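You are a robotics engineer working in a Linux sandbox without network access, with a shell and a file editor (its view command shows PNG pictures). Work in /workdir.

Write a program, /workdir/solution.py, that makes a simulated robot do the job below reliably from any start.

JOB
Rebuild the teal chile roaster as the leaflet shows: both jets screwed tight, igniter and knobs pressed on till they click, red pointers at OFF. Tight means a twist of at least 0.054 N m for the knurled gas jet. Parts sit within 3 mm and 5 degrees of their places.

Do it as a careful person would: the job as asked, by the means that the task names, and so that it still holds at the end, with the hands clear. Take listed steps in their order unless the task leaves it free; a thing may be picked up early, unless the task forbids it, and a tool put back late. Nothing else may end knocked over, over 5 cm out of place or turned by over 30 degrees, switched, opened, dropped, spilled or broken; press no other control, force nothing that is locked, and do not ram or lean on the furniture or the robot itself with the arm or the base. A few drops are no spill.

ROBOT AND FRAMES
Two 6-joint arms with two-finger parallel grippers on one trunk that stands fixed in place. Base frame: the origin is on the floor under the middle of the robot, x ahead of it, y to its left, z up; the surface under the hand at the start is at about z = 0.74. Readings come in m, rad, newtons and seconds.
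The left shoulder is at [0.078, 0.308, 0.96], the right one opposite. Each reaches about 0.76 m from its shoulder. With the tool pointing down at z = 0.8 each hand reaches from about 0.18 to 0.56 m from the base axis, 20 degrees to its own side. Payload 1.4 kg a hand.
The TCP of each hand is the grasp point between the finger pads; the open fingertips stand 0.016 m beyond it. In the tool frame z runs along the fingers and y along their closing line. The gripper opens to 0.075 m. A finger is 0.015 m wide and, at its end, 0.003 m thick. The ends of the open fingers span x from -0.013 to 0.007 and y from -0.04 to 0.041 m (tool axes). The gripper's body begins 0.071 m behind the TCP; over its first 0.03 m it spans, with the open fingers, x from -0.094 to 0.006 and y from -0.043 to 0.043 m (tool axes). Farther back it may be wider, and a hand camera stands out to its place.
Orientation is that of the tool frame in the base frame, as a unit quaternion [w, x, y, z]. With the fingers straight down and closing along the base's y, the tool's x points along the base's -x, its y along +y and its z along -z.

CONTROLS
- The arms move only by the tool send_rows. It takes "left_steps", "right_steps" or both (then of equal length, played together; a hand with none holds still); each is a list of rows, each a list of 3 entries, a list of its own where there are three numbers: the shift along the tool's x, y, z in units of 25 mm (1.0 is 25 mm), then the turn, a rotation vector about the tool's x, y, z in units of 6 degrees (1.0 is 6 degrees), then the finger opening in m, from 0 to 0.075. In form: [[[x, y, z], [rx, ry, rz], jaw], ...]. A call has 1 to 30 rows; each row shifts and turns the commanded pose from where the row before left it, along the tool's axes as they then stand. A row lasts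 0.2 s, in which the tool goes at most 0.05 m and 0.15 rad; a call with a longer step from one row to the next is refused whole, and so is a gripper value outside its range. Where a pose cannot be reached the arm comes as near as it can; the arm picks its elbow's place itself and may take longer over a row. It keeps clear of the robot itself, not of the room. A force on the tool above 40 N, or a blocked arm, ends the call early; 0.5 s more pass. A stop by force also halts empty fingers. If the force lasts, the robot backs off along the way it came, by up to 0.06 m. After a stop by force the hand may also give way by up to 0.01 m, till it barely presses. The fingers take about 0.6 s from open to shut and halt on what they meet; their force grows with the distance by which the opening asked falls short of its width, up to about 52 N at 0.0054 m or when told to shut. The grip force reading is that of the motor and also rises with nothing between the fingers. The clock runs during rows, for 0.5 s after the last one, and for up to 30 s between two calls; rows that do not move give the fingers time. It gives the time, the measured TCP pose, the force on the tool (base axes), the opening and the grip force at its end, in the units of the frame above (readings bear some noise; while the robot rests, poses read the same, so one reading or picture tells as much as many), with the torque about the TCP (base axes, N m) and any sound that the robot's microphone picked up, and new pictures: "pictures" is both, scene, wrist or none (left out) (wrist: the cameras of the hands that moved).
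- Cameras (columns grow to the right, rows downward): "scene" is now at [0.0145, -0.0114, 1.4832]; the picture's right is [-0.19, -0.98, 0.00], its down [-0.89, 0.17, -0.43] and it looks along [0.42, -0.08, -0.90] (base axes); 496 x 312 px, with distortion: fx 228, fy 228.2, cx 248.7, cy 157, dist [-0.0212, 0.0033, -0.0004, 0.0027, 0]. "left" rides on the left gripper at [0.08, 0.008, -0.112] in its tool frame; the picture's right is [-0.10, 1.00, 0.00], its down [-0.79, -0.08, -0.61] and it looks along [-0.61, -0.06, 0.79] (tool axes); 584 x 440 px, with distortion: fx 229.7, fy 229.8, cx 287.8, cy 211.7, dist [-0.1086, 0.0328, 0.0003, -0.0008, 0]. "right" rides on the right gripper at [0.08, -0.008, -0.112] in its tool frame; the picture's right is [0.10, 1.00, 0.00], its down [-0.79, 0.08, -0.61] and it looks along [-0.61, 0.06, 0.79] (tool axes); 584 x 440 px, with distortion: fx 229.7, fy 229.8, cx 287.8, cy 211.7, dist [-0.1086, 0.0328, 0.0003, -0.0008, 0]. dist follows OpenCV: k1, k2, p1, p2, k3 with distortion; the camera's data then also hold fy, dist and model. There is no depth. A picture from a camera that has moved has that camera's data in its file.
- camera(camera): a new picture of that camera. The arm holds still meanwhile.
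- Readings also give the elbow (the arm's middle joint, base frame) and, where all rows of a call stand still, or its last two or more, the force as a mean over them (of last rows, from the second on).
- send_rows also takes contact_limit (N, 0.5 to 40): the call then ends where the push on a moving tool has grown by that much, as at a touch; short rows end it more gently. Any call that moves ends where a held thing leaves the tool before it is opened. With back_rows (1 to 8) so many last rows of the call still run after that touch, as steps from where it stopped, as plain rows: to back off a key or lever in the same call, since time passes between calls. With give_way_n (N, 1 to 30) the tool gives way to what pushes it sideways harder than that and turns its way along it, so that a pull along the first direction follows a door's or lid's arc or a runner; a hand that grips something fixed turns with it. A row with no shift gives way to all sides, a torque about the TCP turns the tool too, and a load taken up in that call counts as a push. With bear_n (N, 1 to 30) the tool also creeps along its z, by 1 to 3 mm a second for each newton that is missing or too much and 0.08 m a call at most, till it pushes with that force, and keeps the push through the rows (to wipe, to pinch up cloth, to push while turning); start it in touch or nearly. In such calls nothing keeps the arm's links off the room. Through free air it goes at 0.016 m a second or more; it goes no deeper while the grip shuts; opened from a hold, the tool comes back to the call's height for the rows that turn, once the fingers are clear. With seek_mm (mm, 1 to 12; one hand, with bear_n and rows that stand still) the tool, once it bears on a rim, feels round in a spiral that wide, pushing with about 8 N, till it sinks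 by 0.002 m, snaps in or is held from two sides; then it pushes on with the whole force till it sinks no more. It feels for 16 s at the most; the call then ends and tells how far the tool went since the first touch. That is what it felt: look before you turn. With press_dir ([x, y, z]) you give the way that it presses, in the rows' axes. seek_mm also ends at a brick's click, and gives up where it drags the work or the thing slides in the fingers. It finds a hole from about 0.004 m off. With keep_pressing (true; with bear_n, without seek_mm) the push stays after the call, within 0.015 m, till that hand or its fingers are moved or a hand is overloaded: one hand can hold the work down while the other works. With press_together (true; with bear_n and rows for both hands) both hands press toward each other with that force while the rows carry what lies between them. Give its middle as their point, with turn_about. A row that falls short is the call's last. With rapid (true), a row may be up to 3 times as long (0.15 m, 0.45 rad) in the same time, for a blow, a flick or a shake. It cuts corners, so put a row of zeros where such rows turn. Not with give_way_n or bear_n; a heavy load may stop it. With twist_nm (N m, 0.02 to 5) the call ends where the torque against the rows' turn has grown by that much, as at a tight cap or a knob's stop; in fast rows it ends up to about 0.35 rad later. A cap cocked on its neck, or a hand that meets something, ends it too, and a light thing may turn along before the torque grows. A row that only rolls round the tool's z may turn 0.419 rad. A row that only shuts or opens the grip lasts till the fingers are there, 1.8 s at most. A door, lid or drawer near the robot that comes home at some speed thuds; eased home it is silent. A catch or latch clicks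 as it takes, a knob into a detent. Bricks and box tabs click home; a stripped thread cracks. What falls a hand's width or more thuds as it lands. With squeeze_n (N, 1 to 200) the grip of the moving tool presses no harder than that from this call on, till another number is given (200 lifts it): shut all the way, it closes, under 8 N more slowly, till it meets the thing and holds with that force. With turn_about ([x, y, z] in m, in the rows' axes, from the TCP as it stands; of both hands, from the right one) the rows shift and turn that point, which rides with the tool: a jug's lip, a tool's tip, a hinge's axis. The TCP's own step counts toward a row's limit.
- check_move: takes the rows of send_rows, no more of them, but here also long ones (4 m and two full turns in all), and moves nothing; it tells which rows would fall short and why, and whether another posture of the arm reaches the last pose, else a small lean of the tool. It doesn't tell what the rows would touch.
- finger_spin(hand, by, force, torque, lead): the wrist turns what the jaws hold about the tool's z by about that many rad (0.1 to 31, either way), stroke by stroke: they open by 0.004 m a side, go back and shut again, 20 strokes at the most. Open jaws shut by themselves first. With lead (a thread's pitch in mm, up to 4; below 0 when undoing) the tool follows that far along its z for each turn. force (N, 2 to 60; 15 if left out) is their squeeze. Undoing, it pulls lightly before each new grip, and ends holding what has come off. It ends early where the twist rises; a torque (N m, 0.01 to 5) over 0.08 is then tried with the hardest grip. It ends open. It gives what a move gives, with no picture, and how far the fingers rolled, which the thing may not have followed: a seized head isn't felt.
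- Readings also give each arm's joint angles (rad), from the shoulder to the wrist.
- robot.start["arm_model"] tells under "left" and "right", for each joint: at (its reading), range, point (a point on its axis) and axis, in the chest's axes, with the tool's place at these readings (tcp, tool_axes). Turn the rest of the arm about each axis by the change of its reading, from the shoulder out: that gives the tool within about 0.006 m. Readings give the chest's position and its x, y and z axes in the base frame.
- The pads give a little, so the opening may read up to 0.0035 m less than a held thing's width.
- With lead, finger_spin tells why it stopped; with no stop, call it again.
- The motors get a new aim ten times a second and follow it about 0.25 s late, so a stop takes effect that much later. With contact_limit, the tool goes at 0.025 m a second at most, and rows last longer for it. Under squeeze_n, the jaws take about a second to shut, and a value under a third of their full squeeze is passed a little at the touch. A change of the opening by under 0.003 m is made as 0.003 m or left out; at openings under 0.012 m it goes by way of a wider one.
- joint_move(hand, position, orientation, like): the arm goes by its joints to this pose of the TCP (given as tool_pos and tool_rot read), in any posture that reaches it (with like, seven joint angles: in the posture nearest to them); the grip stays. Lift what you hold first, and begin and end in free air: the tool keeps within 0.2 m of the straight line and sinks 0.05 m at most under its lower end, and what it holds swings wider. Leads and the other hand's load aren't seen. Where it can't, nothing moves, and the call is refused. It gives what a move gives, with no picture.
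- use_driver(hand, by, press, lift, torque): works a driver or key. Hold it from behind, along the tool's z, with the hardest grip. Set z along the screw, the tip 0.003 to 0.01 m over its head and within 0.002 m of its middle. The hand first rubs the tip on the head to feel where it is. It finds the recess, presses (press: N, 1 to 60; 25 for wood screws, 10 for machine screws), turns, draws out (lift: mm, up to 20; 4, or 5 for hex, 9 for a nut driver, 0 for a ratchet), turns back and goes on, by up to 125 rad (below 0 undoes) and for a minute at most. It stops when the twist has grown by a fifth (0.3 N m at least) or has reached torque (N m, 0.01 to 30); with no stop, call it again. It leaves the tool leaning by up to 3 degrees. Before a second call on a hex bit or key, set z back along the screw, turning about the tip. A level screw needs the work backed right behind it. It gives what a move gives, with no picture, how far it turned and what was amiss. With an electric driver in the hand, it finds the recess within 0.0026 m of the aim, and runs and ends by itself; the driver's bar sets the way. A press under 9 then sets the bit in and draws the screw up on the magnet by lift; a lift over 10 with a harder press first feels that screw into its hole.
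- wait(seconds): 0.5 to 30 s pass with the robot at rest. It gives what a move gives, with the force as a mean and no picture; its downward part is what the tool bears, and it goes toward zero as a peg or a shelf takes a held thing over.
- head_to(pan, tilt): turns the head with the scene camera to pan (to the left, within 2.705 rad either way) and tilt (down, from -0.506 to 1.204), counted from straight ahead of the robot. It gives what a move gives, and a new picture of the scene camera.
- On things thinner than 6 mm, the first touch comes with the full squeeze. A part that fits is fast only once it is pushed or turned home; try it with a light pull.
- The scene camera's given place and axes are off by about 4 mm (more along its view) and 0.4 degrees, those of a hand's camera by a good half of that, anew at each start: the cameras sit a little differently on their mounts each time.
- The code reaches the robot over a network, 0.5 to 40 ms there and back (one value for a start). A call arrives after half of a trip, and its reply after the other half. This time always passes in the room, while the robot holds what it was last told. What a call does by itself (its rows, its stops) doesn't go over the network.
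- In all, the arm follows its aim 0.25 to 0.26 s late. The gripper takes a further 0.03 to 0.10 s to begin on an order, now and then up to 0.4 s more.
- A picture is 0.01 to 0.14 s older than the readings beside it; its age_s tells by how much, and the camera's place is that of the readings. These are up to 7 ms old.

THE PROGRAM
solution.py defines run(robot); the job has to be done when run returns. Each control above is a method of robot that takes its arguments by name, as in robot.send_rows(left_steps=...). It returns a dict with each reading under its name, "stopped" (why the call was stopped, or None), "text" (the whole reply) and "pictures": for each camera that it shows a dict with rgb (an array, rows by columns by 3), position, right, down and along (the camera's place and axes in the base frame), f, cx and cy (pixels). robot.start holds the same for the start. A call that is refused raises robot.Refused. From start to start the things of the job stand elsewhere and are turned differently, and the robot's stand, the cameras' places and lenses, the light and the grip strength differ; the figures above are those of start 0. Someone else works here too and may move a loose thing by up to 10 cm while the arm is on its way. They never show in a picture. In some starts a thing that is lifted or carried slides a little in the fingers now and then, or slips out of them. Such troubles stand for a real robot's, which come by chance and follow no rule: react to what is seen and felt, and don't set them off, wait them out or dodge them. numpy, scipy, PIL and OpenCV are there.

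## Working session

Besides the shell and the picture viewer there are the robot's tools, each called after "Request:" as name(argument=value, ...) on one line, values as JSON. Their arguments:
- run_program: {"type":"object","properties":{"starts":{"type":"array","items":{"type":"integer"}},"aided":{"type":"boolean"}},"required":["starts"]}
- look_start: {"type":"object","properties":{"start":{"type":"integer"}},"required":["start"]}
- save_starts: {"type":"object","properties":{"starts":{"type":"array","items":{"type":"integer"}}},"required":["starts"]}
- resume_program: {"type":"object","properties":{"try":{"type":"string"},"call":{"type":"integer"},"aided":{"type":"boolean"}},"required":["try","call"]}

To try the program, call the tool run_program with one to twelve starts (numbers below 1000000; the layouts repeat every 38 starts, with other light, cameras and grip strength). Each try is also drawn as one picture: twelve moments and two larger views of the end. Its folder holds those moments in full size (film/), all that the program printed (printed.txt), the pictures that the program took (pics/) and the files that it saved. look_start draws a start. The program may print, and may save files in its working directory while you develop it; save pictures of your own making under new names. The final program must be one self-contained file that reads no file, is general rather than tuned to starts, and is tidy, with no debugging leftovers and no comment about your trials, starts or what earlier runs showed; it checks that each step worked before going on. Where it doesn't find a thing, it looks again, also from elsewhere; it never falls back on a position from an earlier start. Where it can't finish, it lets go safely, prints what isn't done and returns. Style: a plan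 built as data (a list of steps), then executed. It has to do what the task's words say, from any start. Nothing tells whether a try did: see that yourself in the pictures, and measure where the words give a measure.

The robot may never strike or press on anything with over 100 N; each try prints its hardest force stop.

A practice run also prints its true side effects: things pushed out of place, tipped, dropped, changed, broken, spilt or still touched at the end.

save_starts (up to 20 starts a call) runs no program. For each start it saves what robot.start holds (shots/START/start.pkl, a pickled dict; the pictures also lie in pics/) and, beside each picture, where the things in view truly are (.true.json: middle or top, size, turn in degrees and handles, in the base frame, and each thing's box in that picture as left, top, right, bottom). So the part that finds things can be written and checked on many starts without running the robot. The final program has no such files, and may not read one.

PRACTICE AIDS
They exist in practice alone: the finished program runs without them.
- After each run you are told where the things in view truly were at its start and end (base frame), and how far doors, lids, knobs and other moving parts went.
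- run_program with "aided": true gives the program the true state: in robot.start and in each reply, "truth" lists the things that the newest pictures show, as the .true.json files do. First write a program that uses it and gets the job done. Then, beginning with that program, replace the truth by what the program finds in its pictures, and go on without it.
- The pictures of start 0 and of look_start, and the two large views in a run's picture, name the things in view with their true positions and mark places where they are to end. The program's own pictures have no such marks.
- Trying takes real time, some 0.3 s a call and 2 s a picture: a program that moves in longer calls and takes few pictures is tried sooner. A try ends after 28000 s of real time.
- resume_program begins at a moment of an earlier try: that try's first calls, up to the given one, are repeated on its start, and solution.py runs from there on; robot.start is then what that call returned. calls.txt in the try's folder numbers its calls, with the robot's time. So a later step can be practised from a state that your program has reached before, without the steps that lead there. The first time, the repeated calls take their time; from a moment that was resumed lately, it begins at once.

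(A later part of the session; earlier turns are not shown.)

```bash
cd /workdir; python tools/lg.py 44 '*' 0
```

```text
##### 044_start15
#0 t0 get_bearings:
#13 t28 bring_roaster: #25<send_rows stopped in row 4 (right hand): the arm was blocked; the c> #48<send_rows stopped in row 4 (right hand): the arm was blocked; the c> #49<send_rows stopped in row 13 (right hand): the arm was blocked; the > #57<send_rows stopped in row 3 (right hand): the arm was blocked; the c>
#83 t141 survey_parts:
#96 t169 left gas jet: R0 l.86 d0.8 i.98 i.76 [-0. -0.2 0.1] 3.04 -0.11 T[0. 0.4 0. ] 0 SCREW 1089/0.15
#232 t415 right gas jet: R0 l.60 d-0.0 i.96 i.76 [-0.3 -0.2 0.1] 1.90 0.09 T[-0. 0.4 0. ] 0 SCREW 1145/0.17
#373 t654 in the igniter: R0 l.59 d8.1 l.55 d8.2 l.47 d1.0 i.77 i.64 [0.5 -0.7 -0.1] 1.39 0.32 T[0.8 -0.2 0. ] 0 PRESS 12N
#440 t776 over the jets: L15 l.71 d-1.9 i.59 i.89 [-1. 0.8 -0.3] 0.90 0.08 T[-1.4 0.2 0.5] 0
#472 t838 large flame ring: L18 l.91 #491<USED send_rows row 1 steps farther than a row can; nothing moved> !!#491[row 1 steps farther than a row can; nothing moved] l.98 d-1.1 i.93 i.78 [-1.6 -1. 0.3] 0.79 0.31 T[-1.1 -1.8 0. ] 0
#512 t914 large flame cover: L0 l.77 d-0.0 i.75 i.80 [-0.7 -2.3 -0.7] 0.49 0.03 T[-1. -2.8 0. ] 0
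#541 t971 small flame ring: L2 l.77 d0.0 i.91 i.88 [-0.6 0.1 0.2] 1.11 0.19 T[-1.3 -0.8 0. ] 0
#573 t1035 small flame cover: L0 l.81 d0.9 i.63 i.66 [-0.6 -0.4 -1.5] 1.35 -0.12 T[-1.2 -0.8 0. ] 0
#603 t1094 left pan support: R30 via #616<send_rows left hand out of reach, approached as far as the arm can:> l.93 d-0.6 L0 #647<send_rows stopped in row 25 (left hand): the arm was blocked (arm n> !!#647[the right arm stopped: stopped in row 25 (left hand): the arm ] #654<send_rows right hand out of reach, approached as far as the arm can> l.97 d16.1 d16.0 d0.4 i.82 i.97 [0.3 0.6 -1.9] 0.11 0.38 T[-0.8 -2.2 -0.5] 0
#693 t1284 right pan support: R5 #708<send_rows left hand out of reach, approached as far as the arm can:> l.86 d0.1 i.48 i.73 [0.1 -1.5 -1.8] 0.76 0.35 T[-1.9 -0.2 -0.5] 0
#730 t1363 left pan support: R6 l.78 d16.3 d0.5 i.50 i.90 [0.8 -0.6 2.6] 3.02 1.98 T[1.3 -2.1 -0.5] 0
#770 t1444 right pan support: R0 l.93 d-2.2 i.61 i.84 [0.2 -2.1 -1. ] 1.85 -1.22 T[0.1 0.9 -0.5] 0
#805 t1511 the left knob: L4 l.67 d2.0 i.91 i.83 [0.1 0.2 0.8] 1.08 -0.52 T[2.1 -0.5 0. ] 0 PRESS 20N
#852 t1596 the right knob: L11 via l.58 d0.6 L11 l.71 d2.9 i.94 i.82 [-0.3 0.3 1.7] 1.35 -0.24 T[2.4 1.2 0. ] 0 PRESS !!#909[something is in the fingers' way] !!#918[something is in the fingers' way] !!#927[something is in the fingers' way] !!#936[something is in the fingers' way] !!#936[GIVEN UP Trouble("something is in the fingers' way")]
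#936 t1748 stand_back:
#937 t1752 on the supports: R15 l.64 l.62 d-0.2 i.49 i.58 [0.9 -2. -0.2] 0.28 -0.95 T[0.2 -0.5 -0.5] 0
#973 t1825 stand_back: END t1828 real 1698 cpu 55
##### 044_start16
#0 t0 get_bearings:
#13 t28 bring_roaster:
#93 t145 survey_parts:
#107 t178 left gas jet: R0 l.80 d2.2 i.00 i.76 [0.1 0.3 0.1] 0.43 -0.17 T[0.4 -0.8 0. ] 0 SCREW 1145/0.10
#246 t418 right gas jet: R0 !!#250[the gas jet is not where it was] R0 l.80 d1.4 i.91 i.82 [0.1 -0.3 -0. ] 0.29 -0.05 T[0.8 0.1 0. ] 0 SCREW 1089/0.17
#384 t651 in the igniter: R0 l.74 d0.6 i.79 i.68 [0.4 -0.3 -0.5] 0.76 -0.12 T[1.6 -0. 0. ] 0 PRESS 16N
#429 t732 over the jets: L24 l.50 d-0.7 i.66 i.70 [0.7 0.2 -0.3] 0.33 -8.43 WRONG-False[0.7 0.1 0.5] 0
#460 t792 large flame ring: L14 l.92 d-0.0 i.89 i.83 [1.4 -0.6 -0.4] 0.64 -0.13 T[1.5 -1. 0. ] 0
#488 t846 large flame cover: L0 l.72 d-0.1 i.77 i.78 [0.1 -0.6 -1. ] 0.48 0.08 T[0.5 -0.9 0. ] 0
#513 t894 small flame ring: L3 !!#516[the small flame ring is not where it was] L3 !!#524[the small flame ring is not where it was] L15 l.72 d-0.5 i.78 i.79 [1. 1.1 0. ] 0.77 -0.21 T[0.8 1.1 0. ] 0
#556 t970 small flame cover: L0 l.85 d0.5 i.63 i.63 [1.7 -0.2 -2.5] 1.30 -0.10 T[1.7 -0.1 0. ] 0
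#584 t1022 left pan support: R30 via l.79 d13.1 d-2.7 L0 l.92 d16.4 d0.6 i.54 i.69 [1.6 -1. -1.3] 1.29 0.44 T[-0.8 -1.1 -0.5] 0
#668 t1200 right pan support: R0 #684<send_rows left hand out of reach, approached as far as the arm can:> l.92 d0.5 i.81 i.89 [1. -0.4 -1.7] 0.58 -0.06 T[0.2 0.5 -0.5] 0
#709 t1286 left pan support: R5 l.87 d-3.5 i.56 i.78 [-0.1 -1.1 0.2] 0.89 0.05 T[0.9 -1.2 -0.5] 0
#746 t1358 right pan support: R0 #760<send_rows left hand out of reach, approached as far as the arm can:> l.75 d1.3 i.80 i.89 [0.9 0.5 -0.2] 0.25 -0.07 T[2. 0.4 -0.5] 0
#783 t1428 the left knob: L8 l.74 d7.1 i.78 i.80 [-0.5 0. 2. ] 2.18 -2.91 T[3. -1.2 0. ] 0 PRESS !!#816[something is in the fingers' way] !!#825[something is in the fingers' way] !!#835[something is in the fingers' way] !!#844[something is in the fingers' way] !!#844[GIVEN UP Trouble("something is in the fingers' way")]
#844 t1536 stand_back:
#845 t1540 the right knob: L4 l.58 d15.1 l.57 d15.3 l.54 d2.7 i.79 i.69 [-1.3 1.4 2.1] 2.02 -0.13 T[2.8 0.2 0. ] 0 PRESS 20N
#912 t1658 on the supports: R14 l.62 l.63 d-0.9 i.61 i.59 [-4.5 -1.3 0.8] 0.54 0.75 WRONG-False[-2.6 -0.4 -0.5] 0
#981 t1788 stand_back: END t1792 real 1680 cpu 61
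##### 044_start18
#0 t0 get_bearings:
#14 t32 bring_roaster: #50<send_rows stopped in row 4 (right hand): the arm was blocked; the c> #52<send_rows stopped in row 5 (right hand): the arm was blocked; the c>
#83 t144 survey_parts:
#96 t168 left gas jet: R0 l.95 d0.6 i.92 i.91 [0.2 -0. -0.7] 2.40 -0.01 T[-0.2 0.3 0. ] 0 SCREW 1121/0.14
#232 t401 right gas jet: R0 !!#235[the gas jet is not where it was] R112 R0 l.90 d0.3 i.98 i.93 [0.1 -0.3 -0.3] 1.40 0.24 T[-0.1 0.8 0. ] 0 SCREW 1105/0.24
#387 t668 in the igniter: R363 R53 via l.81 d-0.3 R24 l.33 !!#431[the roaster is not where it was] l.36 d8.0 l.44 d5.6 l.46 d5.4 l.44 d5.6 l.42 d-1.6 i.85 i.58 [0.3 -0.5 -0.3] 1.41 -0.50 T[1.2 0.4 0. ] 0 PRESS 16N
#513 t921 over the jets: L25 l.44 d-0.8 i.64 i.65 [0.6 -1.2 -0.4] 0.60 -3.39 T[-0.6 -0.5 0.5] 0
#541 t975 large flame ring: L71 l.77 d-1.1 i.89 i.79 [0.1 -0.4 -0. ] 0.97 0.14 T[-0.6 -0.5 0. ] 0
#568 t1030 large flame cover: L0 l.73 d0.3 i.82 i.74 [1.2 0.5 -1. ] 0.63 -0.16 T[0.4 0.5 0. ] 0
#597 t1085 small flame ring: L11 l.86 d0.4 i.85 i.75 [0.2 0.4 0.9] 1.13 0.48 T[-0.6 -0.5 0. ] 0
#625 t1137 small flame cover: L8 l.92 d1.9 i.82 i.71 [0.8 0.1 -1.3] 2.00 -0.15 T[0.4 0.5 0. ] 0
#675 t1227 left pan support: R95 via l.76 d0.4 L78 l.93 d0.5 i.91 i.82 [-0.1 0.9 -1. ] 0.94 0.98 T[-0.8 -0.6 -0.5] 0
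#733 t1356 right pan support: R5 l.90 d0.7 i.99 i.86 [0.2 -0.2 -1.3] 0.36 -0.15 T[-1.8 0.6 -0.5] 0
#772 t1444 left pan support: R6 l.75 d1.2 i.72 i.95 [0.4 -0.6 0.4] 0.51 0.23 T[1.5 -0.6 -0.5] 0
#808 t1517 right pan support: R3 l.96 d17.1 d16.9 d1.3 i.89 i.84 [0.5 0.3 -1.3] 0.49 0.46 T[0.4 1.6 -0.5] 0
#858 t1619 the left knob: L4 l.69 d3.0 i.84 i.79 [0.2 -0.1 1. ] 0.40 1.60 T[2. 0. 0.] 0 PRESS 20N
#908 t1705 the right knob: L21 l.73 d5.6 i.80 i.62 [-0.8 1.2 3.2] 1.13 -0.87 WRONG-False[1.7 1.7 0. ] 0 PRESS !!#945[something is in the fingers' way] !!#955[something is in the fingers' way] !!#965[something is in the fingers' way] !!#976[something is in the fingers' way] !!#976[GIVEN UP Trouble("something is in the fingers' way")]
#976 t1831 stand_back:
#977 t1834 on the supports: R49 l.56 l.65 d3.3 i.63 i.47 [-1.4 -3.1 0.9] 1.07 1.04 WRONG-False[-1. -2.1 -0.5] 0
#1013 t1913 stand_back: END t1919 real 1780 cpu 76
##### 044_start19
#0 t0 get_bearings:
#13 t28 bring_roaster:
#82 t132 survey_parts:
#96 t158 left gas jet: R2 l.81 d-0.1 i.98 i.93 [0.1 -0.1 -0.4] 2.51 0.17 T[0.6 -0.2 0. ] 0 SCREW 1105/0.10
#228 t392 right gas jet: R5 l.85 d7.1 l.74 d6.8 l.81 d2.0 i.00 i.91 [0.3 -0.3 0.1] 1.56 0.20 T[0.4 0. 0. ] 0 SCREW 1121/0.15
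#380 t654 in the igniter: R0 l.45 d9.4 l.43 d9.8 l.53 d9.0 l.67 d9.3 l.36 d9.2 l.43 d9.5 l.44 d9.0 l.46 d8.8 l.46 d8.9 l.48 d8.6 l.50 d9.1 l.61 d8.8 l.55 d8.7 !!#508[the igniter does not go into its seat] l.73 d1.2 i.67 i.55 [-1.1 -0.1 -0.7] 3.00 0.33 T[0.9 0.3 0. ] 0 PRESS 16N
#546 t972 over the jets: L44 #558<send_rows stopped in row 11 (left hand): the held thing left the to> !!#558[the left arm stopped: stopped in row 11 (left hand): the held ] L11 l.73 d-0.0 i.85 i.83 [0.6 -0.2 -0.7] 0.05 1.46 T[0.5 -0.1 0.5] 0
#591 t1056 large flame ring: L47 l.81 d2.1 i.87 i.89 [1.8 -1.3 0.2] 0.74 -0.45 T[1.4 -1.2 0. ] 0
#619 t1110 large flame cover: L0 l.82 d-0.6 i.74 i.93 [0.6 -1.4 -0.4] 0.38 0.22 T[0.4 -1.1 0. ] 0
#645 t1161 small flame ring: L11 l.94 d1.0 i.87 i.85 [1.9 -0.7 -0.1] 0.78 -0.09 T[1.5 -0.2 0. ] 0
#673 t1212 small flame cover: L10 #683<send_rows stopped in row 4 (left hand): the held thing left the too> !!#683[the left arm stopped: stopped in row 4 (left hand): the held t] L9 !!#692[the small flame cover is not where it was] L0 l.79 d7.4 l.95 d7.6 l.91 d7.2 l.87 d7.4 l.95 d7.2 l.92 d6.9 l.89 d1.7 i.72 i.78 [1.4 -0.8 -2. ] 3.09 -0.11 T[1.6 -0.2 0. ] 0
#781 t1413 left pan support: R33 via #795<send_rows left hand out of reach, approached as far as the arm can:> l.70 d1.3 L0 l.89 d17.0 d0.8 i.93 i.95 [0.7 0.1 -2. ] 0.68 0.51 T[-0.3 -1.8 -0.5] 0
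#854 t1568 right pan support: R8 #868<send_rows left hand out of reach, approached as far as the arm can:> l.83 d0.3 i.96 i.98 [0.9 -0.1 -1.6] 0.32 0.34 T[-1.2 0.7 -0.5] 0
#893 t1650 left pan support: R10 l.96 d0.7 i.78 i.92 [1.2 0.2 0.1] 0.97 0.47 T[2.2 -0.9 -0.5] 0
#931 t1724 right pan support: R4 #943<send_rows left hand out of reach, approached as far as the arm can:> l.78 d15.6 d15.4 d0.1 i.81 i.87 [0.2 -0.7 -0.7] 0.64 -0.45 T[1.3 1.6 -0.5] 0
#979 t1817 the left knob: L8 l.84 d6.8 i.79 i.90 [-0.1 -0.2 1.3] 0.87 -0.58 T[2.8 -0.4 0. ] 0 PRESS !!#1014[something is in the fingers' way] !!#1023[something is in the fingers' way] !!#1032[something is in the fingers' way] !!#1041[something is in the fingers' way] !!#1041[GIVEN UP Trouble("something is in the fingers' way")]
#1041 t1928 stand_back:
#1042 t1932 the right knob: L12 l.77 d11.0 l.75 d16.2 l.73 d12.4 l.74 d14.7 l.73 d14.1 l.71 d16.9 l.73 d17.3 l.75 d15.2 l.71 d16.9 l.72 d15.4 l.72 d15.7 l.71 d16.3 l.72 d15.9 !!#1173[the gas knob does not go into its seat] l.72 d16.1 l.71 d17.2 l.71 d16.2 l.71 d16.9 !!#1208[GIVEN UP Overtime()]
#1210 t2255 stand_back: l.52 d2.4
#1226 t2290 on the supports: R121 l.29 l.13 #1243<send_rows stopped in row 12 (right hand): the held thing left the t> !!#1243[the right arm stopped: stopped in row 12 (right hand): the hel] R1 #1274<send_rows stopped in row 1 (right hand): the held thing left the to> !!#1274[the right arm stopped: stopped in row 1 (right hand): the held] R8 l.45 l.72 d1.4 i.62 i.59 [-2.2 -1.8 1. ] 0.87 -0.62 WRONG-False[-1.7 -1.6 -0.5] 0
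#1326 t2487 stand_back: END t2491 real 2649 cpu 71
##### 044_start21
#0 t0 get_bearings:
#13 t27 bring_roaster:
#89 t134 survey_parts:
#102 t163 left gas jet: R0 l.82 d-0.1 i.93 i.86 [0.2 0.1 -0.7] 2.19 -0.03 T[-0.2 -0.2 0. ] 0 SCREW 1081/0.23
#227 t381 right gas jet: R108 R0 l.70 d0.4 i.95 i.96 [0.2 -0.4 -0.4] 2.79 0.02 T[0.4 0.8 0. ] 0 SCREW 1089/0.16
#367 t617 in the igniter: R0 l.68 d0.4 i.99 i.45 [0.4 0. -0.2] 0.34 0.07 T[1.6 0. 0. ] 0 PRESS 16N
#414 t704 over the jets: L17 l.56 d-1.2 i.80 i.81 [0.9 0.5 -0.3] 0.28 0.79 T[0.5 0.9 0.5] 0
#445 t764 large flame ring: L14 l.95 d-1.0 i.93 i.84 [0.7 -0.6 -0.7] 0.16 0.02 T[0.7 -0.1 0. ] 0
#474 t817 large flame cover: L0 l.69 d-0.3 i.76 i.87 [-0.7 -0.5 0.4] 0.79 0.15 T[-1.3 -0.5 0. ] 0
#501 t870 small flame ring: L7 l.71 d-1.3 i.86 i.91 [0.9 0.7 0.4] 1.07 0.04 T[0.5 0.9 0. ] 0
#531 t930 small flame cover: R1 !!#535[the small flame cover is not where it was] L3 l.71 d5.1 l.64 d0.2 i.81 i.87 [-0.6 0.1 -1.1] 2.23 -0.11 T[-0.4 0.7 0. ] 0
#575 t1021 left pan support: R38 via #589<send_rows left hand out of reach, approached as far as the arm can:> l.91 d0.5 L8 #620<send_rows right hand out of reach, approached as far as the arm can> l.96 d0.9 i.91 i.82 [0.4 0.4 -2.4] 0.33 1.99 T[-1.9 0.2 -0.5] 0
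#641 t1158 right pan support: R4 #655<send_rows left hand out of reach, approached as far as the arm can:> l.94 d15.9 d15.9 d0.6 i.94 i.94 [0.3 -1.2 -1.5] 0.42 -0.12 T[-0.8 1.1 -0.5] 0
#690 t1261 left pan support: R5 #701<send_rows left hand out of reach, approached as far as the arm can:> l.92 d0.3 i.83 i.95 [0.8 -0.6 0.6] 0.54 -0.71 T[0.2 -1.7 -0.5] 0
#723 t1323 right pan support: R0 l.96 d0.7 i.89 i.89 [0.8 -0. -1.1] 0.45 -0.35 T[0.9 1.2 -0.5] 0
#757 t1390 the left knob: L5 l.70 d1.6 i.67 i.90 [-0. -0.7 0.7] 0.35 -0.23 T[1.1 -2.5 0. ] 0 PRESS 20N
#805 t1472 the right knob: L35 via l.68 d3.7 L8 l.84 d7.5 i.85 i.84 [0.1 -0. 1.1] 0.47 0.23 T[3.2 0.2 0. ] 0 PRESS !!#861[something is in the fingers' way] !!#870[something is in the fingers' way] !!#879[something is in the fingers' way] !!#889[something is in the fingers' way] !!#889[GIVEN UP Trouble("something is in the fingers' way")]
#889 t1631 stand_back:
#890 t1635 on the supports: R14 l.61 l.66 d0.9 i.65 i.58 [-2.6 -2.4 0.8] 0.66 0.74 WRONG-False[-2.8 -1. -0.5] 0
#926 t1707 stand_back: END t1710 real 1584 cpu 62
##### 044_start8
#0 t0 get_bearings:
#12 t24 bring_roaster:
#86 t135 survey_parts:
#100 t162 left gas jet: R5 l.99 d-1.0 i.00 i.73 [0.2 0.3 -0.4] 1.58 -0.27 T[0.2 0.2 0. ] 0 SCREW 1121/0.12
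#236 t405 right gas jet: R8 l.69 d0.5 i.93 i.76 [0.1 -0.3 -0. ] 1.57 0.21 T[-0.2 0.5 0. ] 0 SCREW 1122/0.23
#375 t638 in the igniter: R0 !!#379[the igniter is not where it was] R0 !!#387[the igniter is not where it was] R0 !!#395[the igniter is not where it was] R0 !!#403[the igniter is not where it was] !!#403[GIVEN UP Trouble('the igniter is not where it was')]
#403 t681 stand_back:
#404 t687 over the jets: L48 l.39 d-0.7 i.90 i.86 [1.1 -1. -0.8] 0.09 0.24 T[0.4 -0.7 0.5] 0
#433 t746 large flame ring: L24 #444<send_rows stopped in row 3 (left hand): the held thing left the too> !!#444[the left arm stopped: stopped in row 3 (left hand): the held t] L35 l.53 d6.8 l.44 d6.8 l.62 d1.8 i.90 i.86 [-1.5 -2. -0.3] 0.89 -0.26 T[-1.7 -1.4 0. ] 0
#499 t874 large flame cover: L0 l.72 d0.6 i.72 i.89 [-0.4 -1.1 -0.6] 0.32 -0.09 T[-0.6 -0.6 0. ] 0
#525 t924 small flame ring: L9 l.99 d0.5 i.88 i.93 [-0.2 0. 0.2] 0.48 0.11 T[-0.5 0.4 0. ] 0
#551 t972 small flame cover: L9 l.92 d0.2 i.79 i.78 [-0.2 -0.3 -2. ] 1.34 -0.24 T[-0.5 -0.6 0. ] 0
#578 t1022 left pan support: R32 via #591<send_rows left hand out of reach, approached as far as the arm can:> l.80 d-0.5 L0 #623<send_rows stopped in row 26 (left hand): the arm was blocked (arm n> !!#623[the right arm stopped: stopped in row 26 (left hand): the arm ] #630<send_rows right hand out of reach, approached as far as the arm can> l.89 d1.1 i.83 i.97 [0.6 0.7 -1.3] 0.67 0.45 T[-0.3 -0.5 -0.5] 0
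#653 t1183 right pan support: R25 l.87 d15.7 d16.0 d0.2 i.57 i.96 [0.2 -0.7 -1.2] 0.48 -0.04 T[-1.3 1.3 -0.5] 0
#701 t1288 left pan support: R17 l.91 d0.1 i.74 i.85 [1.1 1.3 -1. ] 2.45 3.56 T[1.3 -0.5 -0.5] 0
#736 t1357 right pan support: R4 l.91 d-0.0 i.74 i.91 [0.6 0.3 0. ] 0.27 0.37 T[0.5 2.2 -0.5] 0
#772 t1428 the left knob: L5 l.89 d2.0 i.81 i.86 [-0.3 -0.2 1.2] 1.16 -0.13 T[2.1 -0.4 0. ] 0 PRESS 20N
#818 t1505 the right knob: L3 l.74 d6.0 i.78 i.91 [-0.5 -0.2 2.3] 1.16 1.29 T[1.7 1.8 0. ] 0 PRESS 20N
#865 t1585 on the supports: R163 l.11 l.19 #887<send_rows stopped in row 4 (right hand): the held thing left the to> !!#887[the right arm stopped: stopped in row 4 (right hand): the held] !!#949[no roasting screen is to be found] !!#1011[no roasting screen is to be found] !!#1022[GIVEN UP Overtime()]
#1022 t1909 stand_back:
#1022 t1909 stand_back: END t1909 real 1762 cpu 77
```

```bash
cd /workdir; python tools/lg.py 44 15 2 852 920 | cut -c1-200; python tools/lg.py 44 16 2 783 820 | grep -v "sight"; grep -h -E "^#[0-9]+ t[0-9]+ press" runs/044*/log.txt
```

```text
##### 044_start15
#852 ===== seat_part press on the right knob real 1446 cpu 46
#852 route 11.24 left (468.4 271.4 746.0 | yaw 79.2 tilt 0.0) (468.7 272.9 766.0 | yaw 0.0 tilt 0.0)
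#855 sight board s0.99 n249 (-1.1 -0.5 -1.6 | 0.4 0.5 -0.0) 3.92 
#855 again gas knob (468.3 271.2 746.2 | yaw 79.2 tilt 0.1) s0.82 n126 | err [-2.7 4.1 0.2] tilt 0 dyaw 0.2
#857 reached (0.6 0.5 0.2 | -0.1 -0.1 -0.2)
#858 gripped 38.90 38.60 (0.6 0.4 0.3 | -0.1 -0.1 -0.2)
#859 station 36.29 False (300.0 240.0 740.0 | yaw 0.0 tilt 0.0)
#862 sight board s0.98 n85 (0.2 -0.2 -1.1 | -0.0 0.4 -0.1) 1.29 
#862 load gas knob (296.7 240.0 766.1 | yaw -0.3 tilt 0.8) s0.58 n144 (1.2 0.2 -0.4 | -0.3 -1.0 0.3) | err [-4.5 3.8 1.1] tilt 0 dyaw -0.3
#866 poised (-0.4 -0.3 17.9 | -0.1 0.1 0.0) [0. 0.] w38.9 bend 1.96
#871 lowered (1.2 0.5 0.6 | 0.2 -0.1 0.1) 0.61 w38.9 bend 1.97
#874 route 11.27 left (301.3 240.3 740.0 | yaw 0.1 tilt 0.0) (302.8 240.3 760.0 | yaw 0.0 tilt 0.0)
#877 sight board s0.95 n87 (0.7 -0.1 -0.3 | -0.2 0.2 -0.1) 1.87 
#877 again gas knob (301.2 240.6 740.4 | yaw 0.4 tilt 0.2) s0.81 n126 | err [-3.9 3.5 0.4] tilt 0 dyaw 0.4
#879 reached (0.1 -0.0 0.5 | 0.0 -0.1 -0.1)
#880 gripped 38.90 38.60 (-0.1 -0.1 0.7 | 0.1 0.0 -0.2)
#881 station 11.17 True (200.2 -44.0 803.0 | yaw -9.1 tilt 0.0)
#884 sight roaster s0.82 n117 (-0.7 -0.0 1.4 | -0.3 -0.0 -0.1) 3.23 | err (-1.3 -0.4 0.0 | 0.0 0.0 -0.1)
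#884 sight board s1.00 n82 (2.0 -1.7 -3.6 | -0.6 0.3 -0.3) 10.35 
#884 load gas knob (198.2 -44.5 827.0 | yaw -8.7 tilt 0.8) s0.71 n134 (0.2 0.1 0.1 | -0.5 -0.2 -0.3) | err [-5. -0.7 4. ] rel [-3.5 -1.3 4. ] true [-138.4 -55.9 23. ] tilt 1 dyaw 0.3
#888 poised (0.2 0.3 15.4 | 0.3 0.1 0.2) [0. 0.] w38.9 bend 1.39
#893 lowered (-0.3 0.8 3.0 | -0.1 0.1 -0.1) 2.95 w38.9 bend 1.42
#899 sight roaster s0.79 n195 (1.1 1.0 0.0 | -0.3 0.4 0.1) 6.21 | err (-1.3 -0.2 0.0 | 0.0 0.0 -0.1)
#899 sight stand s0.98 n90 (-0.4 -0.9 2.0 | -0.4 -0.0 0.1) 2.97 
#899 inspect gas knob (200.4 -42.3 805.8 | yaw -8.5 tilt 0.9) s0.94 n104 | err [-3.5 0.5 2.8] rel [-2.3 0. 2.8] true [-137.6 -54.8 3. ] tilt 0 dyaw 1.5
#902 sight roaster s0.82 n179 (0.1 -1.3 -0.0 | -0.7 0.4 -0.3) 6.89 | err (-1.2 -0.0 0.0 | 0.0 0.0 -0.1)
#902 sight board s0.93 n71 (-1.2 1.0 -0.3 | 0.0 0.1 0.2) 1.31 
#902 sight stand s0.89 n94 (0.2 -0.5 1.0 | -0.2 -0.1 -0.0) 0.56 
#902 inspect gas knob (200.2 -43.2 804.7 | yaw -9.4 tilt 1.4) s0.82 n103 | err [-3.6 -0.2 1.7] rel [-2.3 -0.9 1.7] true [-137.6 -54.8 3. ] tilt 0 dyaw 0.6
#902 confirm [-0.3 0.3 1.7] 1.35 -0.24
#902 verdict True True [2.4 1.2 0. ] 0
#902 ===== press press on the right knob real 1554 cpu 50
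#902 press 7.36 left (201.9 -43.8 835.0 | yaw 0.0 tilt 0.0)
#905 sight roaster s0.80 n139 (-0.6 0.3 1.4 | -0.3 0.1 -0.0) 3.93 | err (-1.1 -0.0 0.0 | 0.0 0.0 -0.1)
#905 sight board s0.99 n93 (1.2 -0.5 -3.1 | -0.5 0.3 -0.1) 6.56 
#905 sight stand s0.97 n60 (-1.0 -1.3 1.8 | -0.2 -0.1 -0.1) 2.43 
#909 reached (-0.3 -3.3 7.0 | -0.9 -0.2 -0.3)
#909 TROUBLE something is in the fingers' way
#911 press 7.37 left (201.9 -43.6 835.0 | yaw 0.0 tilt 0.0)
#914 sight roaster s0.82 n132 (-0.6 -0.3 0.8 | -0.0 0.0 0.0) 2.32 | err (-1.1 0.1 0.0 | 0.0 0.0 -0.1)
#914 sight board s1.00 n91 (1.2 0.1 -1.0 | -0.2 0.1 -0.1) 4.05 
#914 sight stand s0.97 n60 (-1.0 -1.0 0.9 | -0.1 -0.0 -0.1) 2.15 
#918 reached (-0.2 -2.3 7.2 | -0.9 0.0 -0.1)
#918 TROUBLE something is in the fingers' way
#920 press 7.42 left (201.8 -43.6 835.0 | yaw 0.0 tilt 0.0)
##### 044_start16
#783 inspect pan support (293.1 -82.0 800.8 | yaw 55.1 tilt 0.3) s0.89 n69 | err [0.1 0.6 0.4] rel [-1.1 -0. 0.4] true [-56.3 -57.9 0.5] tilt 0 dyaw 0.1
#783 confirm [ 0.9 0.5 -0.2] 0.25 -0.07
#783 verdict True True [ 2. 0.4 -0.5] 0
#783 ===== seat_part press on the left knob real 1261 cpu 43
#783 route 8.41 left (445.2 265.2 746.0 | yaw -36.5 tilt 0.0) (446.4 264.3 778.0 | yaw 0.0 tilt 0.0)
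#787 again gas knob (446.5 264.3 746.2 | yaw -33.7 tilt 0.1) s0.84 n124 | err [1.4 5.4 0.2] tilt 0 dyaw 1.3
#789 reached (-0.4 -0.6 0.5 | -0.1 -0.1 -0.2)
#790 gripped 10.90 10.90 (-0.5 0.7 0.4 | -0.1 -0.1 0.1)
#791 station 8.78 True (202.5 31.1 803.0 | yaw 10.2 tilt 0.0)
#794 load gas knob (200.6 32.4 830.7 | yaw 10.5 tilt 1.5) s0.74 n115 (0.5 0.4 -1.2 | -0.7 1.3 -0.3) | err [-3.1 1.2 3.7] rel [-3.6 1.4 3.7] true [-137.7 56. 27. ] tilt 0 dyaw 0.5
#795 poised (-0.3 -0.2 17.6 | 0.0 0.1 -0.1) [0. 0.] w10.9 bend 1.79
#800 lowered (-0.7 0.9 7.2 | 0.4 -0.4 0.1) 7.19 w10.9 bend 1.81
#806 inspect gas knob (202.0 34.7 810.4 | yaw 8.4 tilt 3.8) s0.78 n120 | err [-3.4 5.5 7.3] rel [-3.3 5.9 7.3] true [-136.9 54.8 3. ] tilt 0 dyaw -1.6
#809 inspect gas knob (202.6 31.0 805.0 | yaw 7.3 tilt 2.2) s0.80 n96 | err [-2.4 1.5 1.9] rel [-3.2 1.7 1.9] true [-136.9 54.8 3. ] tilt 0 dyaw -2.7
#809 confirm [-0.5 0. 2. ] 2.18 -2.91
#809 verdict True True [ 3. -1.2 0. ] 0
#809 ===== press press on the left knob real 1314 cpu 45
#809 press 5.52 left (204.5 31.3 835.0 | yaw 0.0 tilt 0.0)
#816 reached (-0.8 -0.9 8.3 | -0.2 -0.3 0.1)
#816 TROUBLE something is in the fingers' way
#818 press 5.49 left (204.6 31.3 835.0 | yaw 0.0 tilt 0.0)
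#423 t745 press 0.00 left (273.3 0.5 832.0 | yaw 0.0 tilt 0.0)
#835 t1574 press 2.25 left (216.0 66.9 836.1 | yaw -9.1 tilt 15.0)
#902 t1690 press 7.36 left (201.9 -43.8 835.0 | yaw 0.0 tilt 0.0)
#911 t1706 press 7.37 left (201.9 -43.6 835.0 | yaw 0.0 tilt 0.0)
#920 t1721 press 7.42 left (201.8 -43.6 835.0 | yaw 0.0 tilt 0.0)
#929 t1735 press 7.45 left (201.8 -43.6 835.0 | yaw 0.0 tilt 0.0)
#413 t706 press 0.00 left (277.0 -11.7 832.0 | yaw 0.0 tilt 0.0)
#809 t1477 press 5.52 left (204.5 31.3 835.0 | yaw 0.0 tilt 0.0)
#818 t1492 press 5.49 left (204.6 31.3 835.0 | yaw 0.0 tilt 0.0)
#827 t1507 press 5.54 left (204.5 31.3 835.0 | yaw 0.0 tilt 0.0)
#837 t1524 press 5.49 left (204.6 31.3 835.0 | yaw 0.0 tilt 0.0)
#893 t1632 press 2.25 left (220.6 -78.8 836.1 | yaw 10.1 tilt 15.0)
#496 t890 press 0.00 left (270.6 -84.7 832.0 | yaw 0.0 tilt 0.0)
#889 t1679 press 2.25 left (208.2 -26.0 836.1 | yaw -4.1 tilt 15.0)
#937 t1757 press 5.00 right (203.7 -137.7 835.0 | yaw 0.0 tilt 0.0)
#947 t1779 press 5.00 right (203.8 -137.8 835.0 | yaw 0.0 tilt 0.0)
#957 t1796 press 5.00 right (203.8 -137.8 835.0 | yaw 0.0 tilt 0.0)
#967 t1814 press 5.00 right (203.8 -137.9 835.0 | yaw 0.0 tilt 0.0)
#529 t943 press 0.00 left (275.3 38.3 832.0 | yaw 0.0 tilt 0.0)
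#1007 t1871 press 5.08 left (204.2 84.9 835.0 | yaw 0.0 tilt 0.0)
#1016 t1887 press 5.08 left (204.2 84.9 835.0 | yaw 0.0 tilt 0.0)
#1025 t1901 press 5.06 left (204.3 85.0 835.0 | yaw 0.0 tilt 0.0)
#1034 t1916 press 5.08 left (204.2 84.8 835.0 | yaw 0.0 tilt 0.0)
#397 t674 press 0.00 left (277.4 -52.9 832.0 | yaw 0.0 tilt 0.0)
#786 t1446 press 2.25 left (220.1 13.0 836.1 | yaw -9.6 tilt 15.0)
#853 t1566 press 5.27 right (204.8 -97.5 835.0 | yaw 0.0 tilt 0.0)
#863 t1587 press 5.31 right (204.7 -97.4 835.0 | yaw 0.0 tilt 0.0)
#872 t1602 press 5.27 right (204.8 -97.4 835.0 | yaw 0.0 tilt 0.0)
#881 t1617 press 5.28 right (204.8 -97.4 835.0 | yaw 0.0 tilt 0.0)
#801 t1483 press 2.25 left (211.4 84.1 836.1 | yaw 6.7 tilt 15.0)
#846 t1558 press 2.25 left (224.4 -26.4 836.1 | yaw 6.7 tilt 15.0)
```

```bash
cd /workdir; python tools/lg.py 44 8 1 865 890 | cut -c1-220; python tools/lg.py 44 19 1 1226 1326 | grep -v "sight" | cut -c1-220; for s in 15 16 18 21; do grep -E "screen" runs/044_start$s/log.txt | grep -v stock | tail -6 | cut -c1-220;  grep -E "poised|lowered" runs/044_start$s/log.txt | tail -2; done
```

```text
##### 044_start8
#865 ===== seat_part lay the screen on the supports real 1480 cpu 48
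#865 route 162.74 right (674.5 -221.9 740.0 | yaw -89.4 tilt 0.0) (675.9 -344.9 766.0 | yaw -89.4 tilt 27.0)
#869 again roasting screen s0.62 n189 | err [ 3.7 -3.6 6.2] tilt 0 dyaw -0.8
#873 gripped 19.20 19.00 (0.4 0.4 0.8 | 0.0 -0.3 -0.0)
#877 load roasting screen s0.11 n213 (-0.2 0.7 -9.6 | 1.3 -4.5 -0.6) | err [-58.3 51.5 56. ] rel [-51.8 58.1 56. ] true [ 100.2 -122.8 101. ] tilt 65 dyaw 54.9
#880 load roasting screen s0.19 n471 (-2.9 -7.0 -3.0 | 0.2 -3.6 10.0) | err [-53.2 52.2 52.3] rel [-46.4 58.5 52.3] true [ 100.4 -121.8 101. ] tilt 65 dyaw 46.6
#885 poised (57.8 -30.7 59.8 | -5.2 -15.8 -7.6) [0. 0.] w20.2 bend 1.61
#887 ** send_rows stopped in row 4 (right hand): the held thing left the tool; the commanded pose is now the measured one
#887 TROUBLE the right arm stopped: stopped in row 4 (right hand): the held thing left the tool; the commanded pose is now the measured one
##### 044_start19
#1226 ===== seat_part lay the screen on the supports real 2418 cpu 56
#1226 route 120.91 right (669.2 -218.2 740.0 | yaw -90.3 tilt 0.0) (668.5 -341.2 766.0 | yaw -130.4 tilt 28.7)
#1229 again roasting screen s0.66 n162 | err [-1.9 -1.8 2.5] tilt 0 dyaw -0.9
#1234 gripped 19.20 19.00 (0.2 0.3 -1.2 | 0.1 0.3 0.1)
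#1238 load roasting screen s0.29 n138 (0.4 4.4 -21.3 | 0.8 -9.4 -2.1) | err [-77.4 76.5 60.2] tilt 60 dyaw 80.2
#1241 load roasting screen s0.13 n431 (0.2 0.9 4.8 | -1.0 2.0 -1.3) | err [-61.2 75.5 49. ] tilt 60 dyaw 72.3
#1243 ** send_rows stopped in row 12 (right hand): the held thing left the tool; the commanded pose is now the measured one
#1243 TROUBLE the right arm stopped: stopped in row 12 (right hand): the held thing left the tool; the commanded pose is now the measured one
#1263 route 1.29 right (446.6 -171.7 760.8 | yaw -147.3 tilt 8.6) (340.2 -237.2 774.6 | yaw -67.0 tilt 8.6)
#1266 again roasting screen s0.59 n266 | err [-1.4 -3. 1.5] tilt 11 dyaw 1.6
#1271 gripped 19.40 19.00 (-1.3 -0.2 0.1 | -0.1 0.1 -0.1)
#1274 ** send_rows stopped in row 1 (right hand): the held thing left the tool; the commanded pose is now the measured one
#1274 TROUBLE the right arm stopped: stopped in row 1 (right hand): the held thing left the tool; the commanded pose is now the measured one
#1294 route 7.56 right (329.4 -188.5 740.0 | yaw -169.0 tilt 0.0) (208.7 -212.1 766.0 | yaw 11.0 tilt 10.0)
#1297 again roasting screen s0.54 n163 | err [-2. -3.3 0.4] tilt 0 dyaw -1.0
#1301 gripped 18.60 19.00 (-0.6 0.1 -0.2 | 0.1 0.0 0.0)
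#1305 load roasting screen s0.45 n241 (1.9 -0.8 12.0 | -0.5 5.6 0.4) | err [-0.5 2. 4. ] rel [2.1 0.4 4. ] true [ 1.3 -30.5 84. ] tilt 7 dyaw -1.0
#1308 load roasting screen s0.72 n447 (-1.5 1.4 3.6 | -0.9 2.4 -0.3) | err [-1.8 3.8 1.6] rel [1.1 2.3 1.6] true [ 1.3 -30.5 84. ] tilt 7 dyaw -0.8
#1313 poised (-0.4 -0.0 12.5 | -0.3 0.0 -0.1) [0. 0.] w18.4 bend 1.18
#1317 lowered (-0.8 1.6 1.4 | 0.3 0.2 -0.1) 1.42 w18.4 bend 1.21
#1323 inspect roasting screen s0.62 n421 | err [-5.5 2.1 3.6] rel [-3. 1.2 3.6] true [ -1.7 -37.1 70. ] tilt 0 dyaw -3.5
#1326 inspect roasting screen s0.59 n417 | err [-3.1 1.4 1.9] rel [-0.8 0.1 1.9] true [ -1.7 -37.1 70. ] tilt 0 dyaw -1.2
#1326 confirm [-2.2 -1.8 1. ] 0.87 -0.62
#1326 verdict False True [-1.7 -1.6 -0.5] 0
#1326 ===== stand_back real 2646 cpu 71
#937 t1752 ===== seat_part lay the screen on the supports real 1626 cpu 51
#940 t1760 again roasting screen (621.3 -268.9 740.3 | yaw -88.2 tilt 0.3) s0.73 n127 | err [1.5 1.5 0.1] tilt 0 dyaw -0.2
#951 t1782 load roasting screen (348.6 -12.1 891.2 | yaw -99.5 tilt 0.8) s0.64 n185 (-1.3 -0.9 -1.6 | 0.8 -0.5 0.5) | err [-1.4 -0.3  4.7] rel [ 0.3 -1.7  4.7] true [  1.2 -35.9  86. ] tilt 1 dyaw 0.5
#954 t1787 load roasting screen (349.0 -7.9 886.8 | yaw -99.1 tilt 0.5) s0.62 n440 (-4.9 1.4 3.5 | -0.0 0.1 -0.4) | err [-0.6  3.9  0.5] rel [0.7 2.5 0.5] true [  1.2 -35.9  86. ] tilt 1 dyaw 0.9
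#970 t1820 inspect roasting screen (347.1 -10.9 869.8 | yaw -100.3 tilt 0.7) s0.49 n433 | err [-2.3  1.4  0.2] rel [-0.5 -0.1  0.2] true [  0.2 -36.   70. ] tilt 0 dyaw 0.7
#973 t1825 inspect roasting screen (347.4 -12.2 870.3 | yaw -100.1 tilt 0.3) s0.58 n414 | err [-1.9 -0.2  0.1] rel [ 0.1 -1.5  0.1] true [  0.2 -36.   70. ] tilt 0 dyaw 0.9
#959 t1801 poised (0.2 -0.8 14.2 | 0.1 0.1 -0.0) [0. 0.] w19.1 bend 1.62
#964 t1811 lowered (-0.0 1.7 -0.2 | 0.9 0.4 -0.6) -0.20 w18.7 bend 1.65
#912 t1658 ===== seat_part lay the screen on the supports real 1562 cpu 50
#948 t1723 again roasting screen (624.8 -263.7 739.7 | yaw -88.8 tilt 0.4) s0.46 n192 | err [ 3.6  0.8 -0.3] tilt 0 dyaw 1.2
#959 t1746 load roasting screen (353.0 10.1 897.5 | yaw -80.0 tilt 1.1) s0.62 n241 (1.7 0.8 2.1 | -0.1 0.8 -0.2) | err [ 1.1 -0.5  2.2] rel [-0.1 -2.3  2.2] true [  4.4 -24.9  96. ] tilt 1 dyaw -0.0
#962 t1751 load roasting screen (352.2 15.3 896.6 | yaw -80.4 tilt 0.3) s0.63 n462 (-5.3 0.1 0.9 | -0.2 -0.8 0.7) | err [-0.8  4.3  0.6] rel [-1.1  2.9  0.6] true [  5.4 -25.1  96. ] tilt 1 dyaw -0.4
#978 t1784 inspect roasting screen (344.8 1.1 874.8 | yaw -79.7 tilt 1.3) s0.61 n401 | err [-1.5  2.4  5. ] rel [-2.2  1.3  5. ] true [ -2.6 -35.9  70. ] tilt 0 dyaw 0.3
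#981 t1788 inspect roasting screen (346.2 -0.9 871.3 | yaw -79.1 tilt 0.5) s0.59 n420 | err [-0.3  0.2  1.2] rel [-1.5 -1.   1.2] true [ -2.6 -35.9  70. ] tilt 0 dyaw 0.9
#967 t1764 poised (-0.6 -0.2 13.4 | -0.2 0.2 0.1) [0. 0.] w19.2 bend 1.71
#972 t1774 lowered (-4.0 2.0 -0.9 | 0.7 1.0 -0.1) -0.92 w19.2 bend 1.75
#977 t1834 ===== seat_part lay the screen on the supports real 1704 cpu 71
#980 t1842 again roasting screen (627.9 -363.2 739.9 | yaw -90.3 tilt 0.2) s0.50 n145 | err [ 5.8  1.4 -0. ] tilt 0 dyaw -0.3
#991 t1866 load roasting screen (348.2 -85.7 898.4 | yaw -94.5 tilt 1.2) s0.56 n213 (0.7 0.8 2.4 | 0.0 1.5 -0.2) | err [1.7 2.2 1.9] rel [ 0.8 -0.6  1.9] true [  1.3 -28.5  97. ] tilt 1 dyaw -0.5
#994 t1872 load roasting screen (348.3 -82.5 898.9 | yaw -94.6 tilt 1.6) s0.65 n444 (-3.0 -0.1 -0.9 | 0.8 0.8 0.0) | err [1.5 5.7 2.9] rel [0.5 2.7 2.9] true [  1.3 -28.5  97. ] tilt 1 dyaw -0.6
#1010 t1907 inspect roasting screen (342.5 -93.1 873.8 | yaw -93.4 tilt 0.7) s0.63 n415 | err [-0.4  3.4  3.6] rel [-1.3  0.4  3.6] true [ -1.  -37.6  70. ] tilt 0 dyaw 0.6
#1013 t1913 inspect roasting screen (343.9 -94.6 871.4 | yaw -92.9 tilt 1.1) s0.47 n376 | err [0.8 1.7 1. ] rel [ 0.1 -1.2  1. ] true [ -1.  -37.6  70. ] tilt 0 dyaw 1.1
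#999 t1887 poised (-0.1 0.4 15.7 | 0.1 -0.2 -0.1) [0. 0.] w18.9 bend 1.86
#1004 t1898 lowered (0.8 0.3 3.4 | 0.3 -0.4 0.2) 3.38 w18.9 bend 1.90
#890 t1635 ===== seat_part lay the screen on the supports real 1511 cpu 58
#893 t1642 again roasting screen (616.9 -323.7 741.0 | yaw -89.8 tilt 0.5) s0.67 n126 | err [ 1.  -4.1  1.2] tilt 0 dyaw 0.2
#904 t1665 load roasting screen (352.4 -62.9 894.6 | yaw -100.7 tilt 1.8) s0.61 n211 (-0.2 -1.0 1.0 | -1.3 0.9 0.4) | err [ 2.4 -0.8  2.9] rel [ 0.2 -0.2  2.9] true [  1.3 -32.5  92. ] tilt 1 dyaw -0.7
#907 t1670 load roasting screen (352.5 -61.3 893.4 | yaw -100.7 tilt 0.8) s0.66 n373 (-1.8 0.5 0.8 | 1.4 0.2 0.2) | err [2.  1.  1.9] rel [-0.2  1.6  1.9] true [  1.3 -32.5  92. ] tilt 1 dyaw -0.7
#923 t1703 inspect roasting screen (347.1 -65.9 873.0 | yaw -99.1 tilt 1.2) s0.65 n442 | err [ 1.8 -1.2  2.6] rel [ 0.6 -0.4  2.6] true [ -2.8 -36.5  70. ] tilt 0 dyaw -0.1
#926 t1707 inspect roasting screen (347.2 -67.3 871.3 | yaw -98.9 tilt 0.7) s0.58 n410 | err [ 1.7 -2.6  0.9] rel [ 0.7 -1.6  0.9] true [ -2.8 -36.5  70. ] tilt 0 dyaw 0.1
#911 t1681 poised (0.3 0.3 14.2 | 0.1 0.2 -0.0) [0. 0.] w18.6 bend 1.81
#917 t1694 lowered (-1.4 0.4 1.0 | 0.1 0.4 -0.0) 0.97 w18.6 bend 1.85
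```

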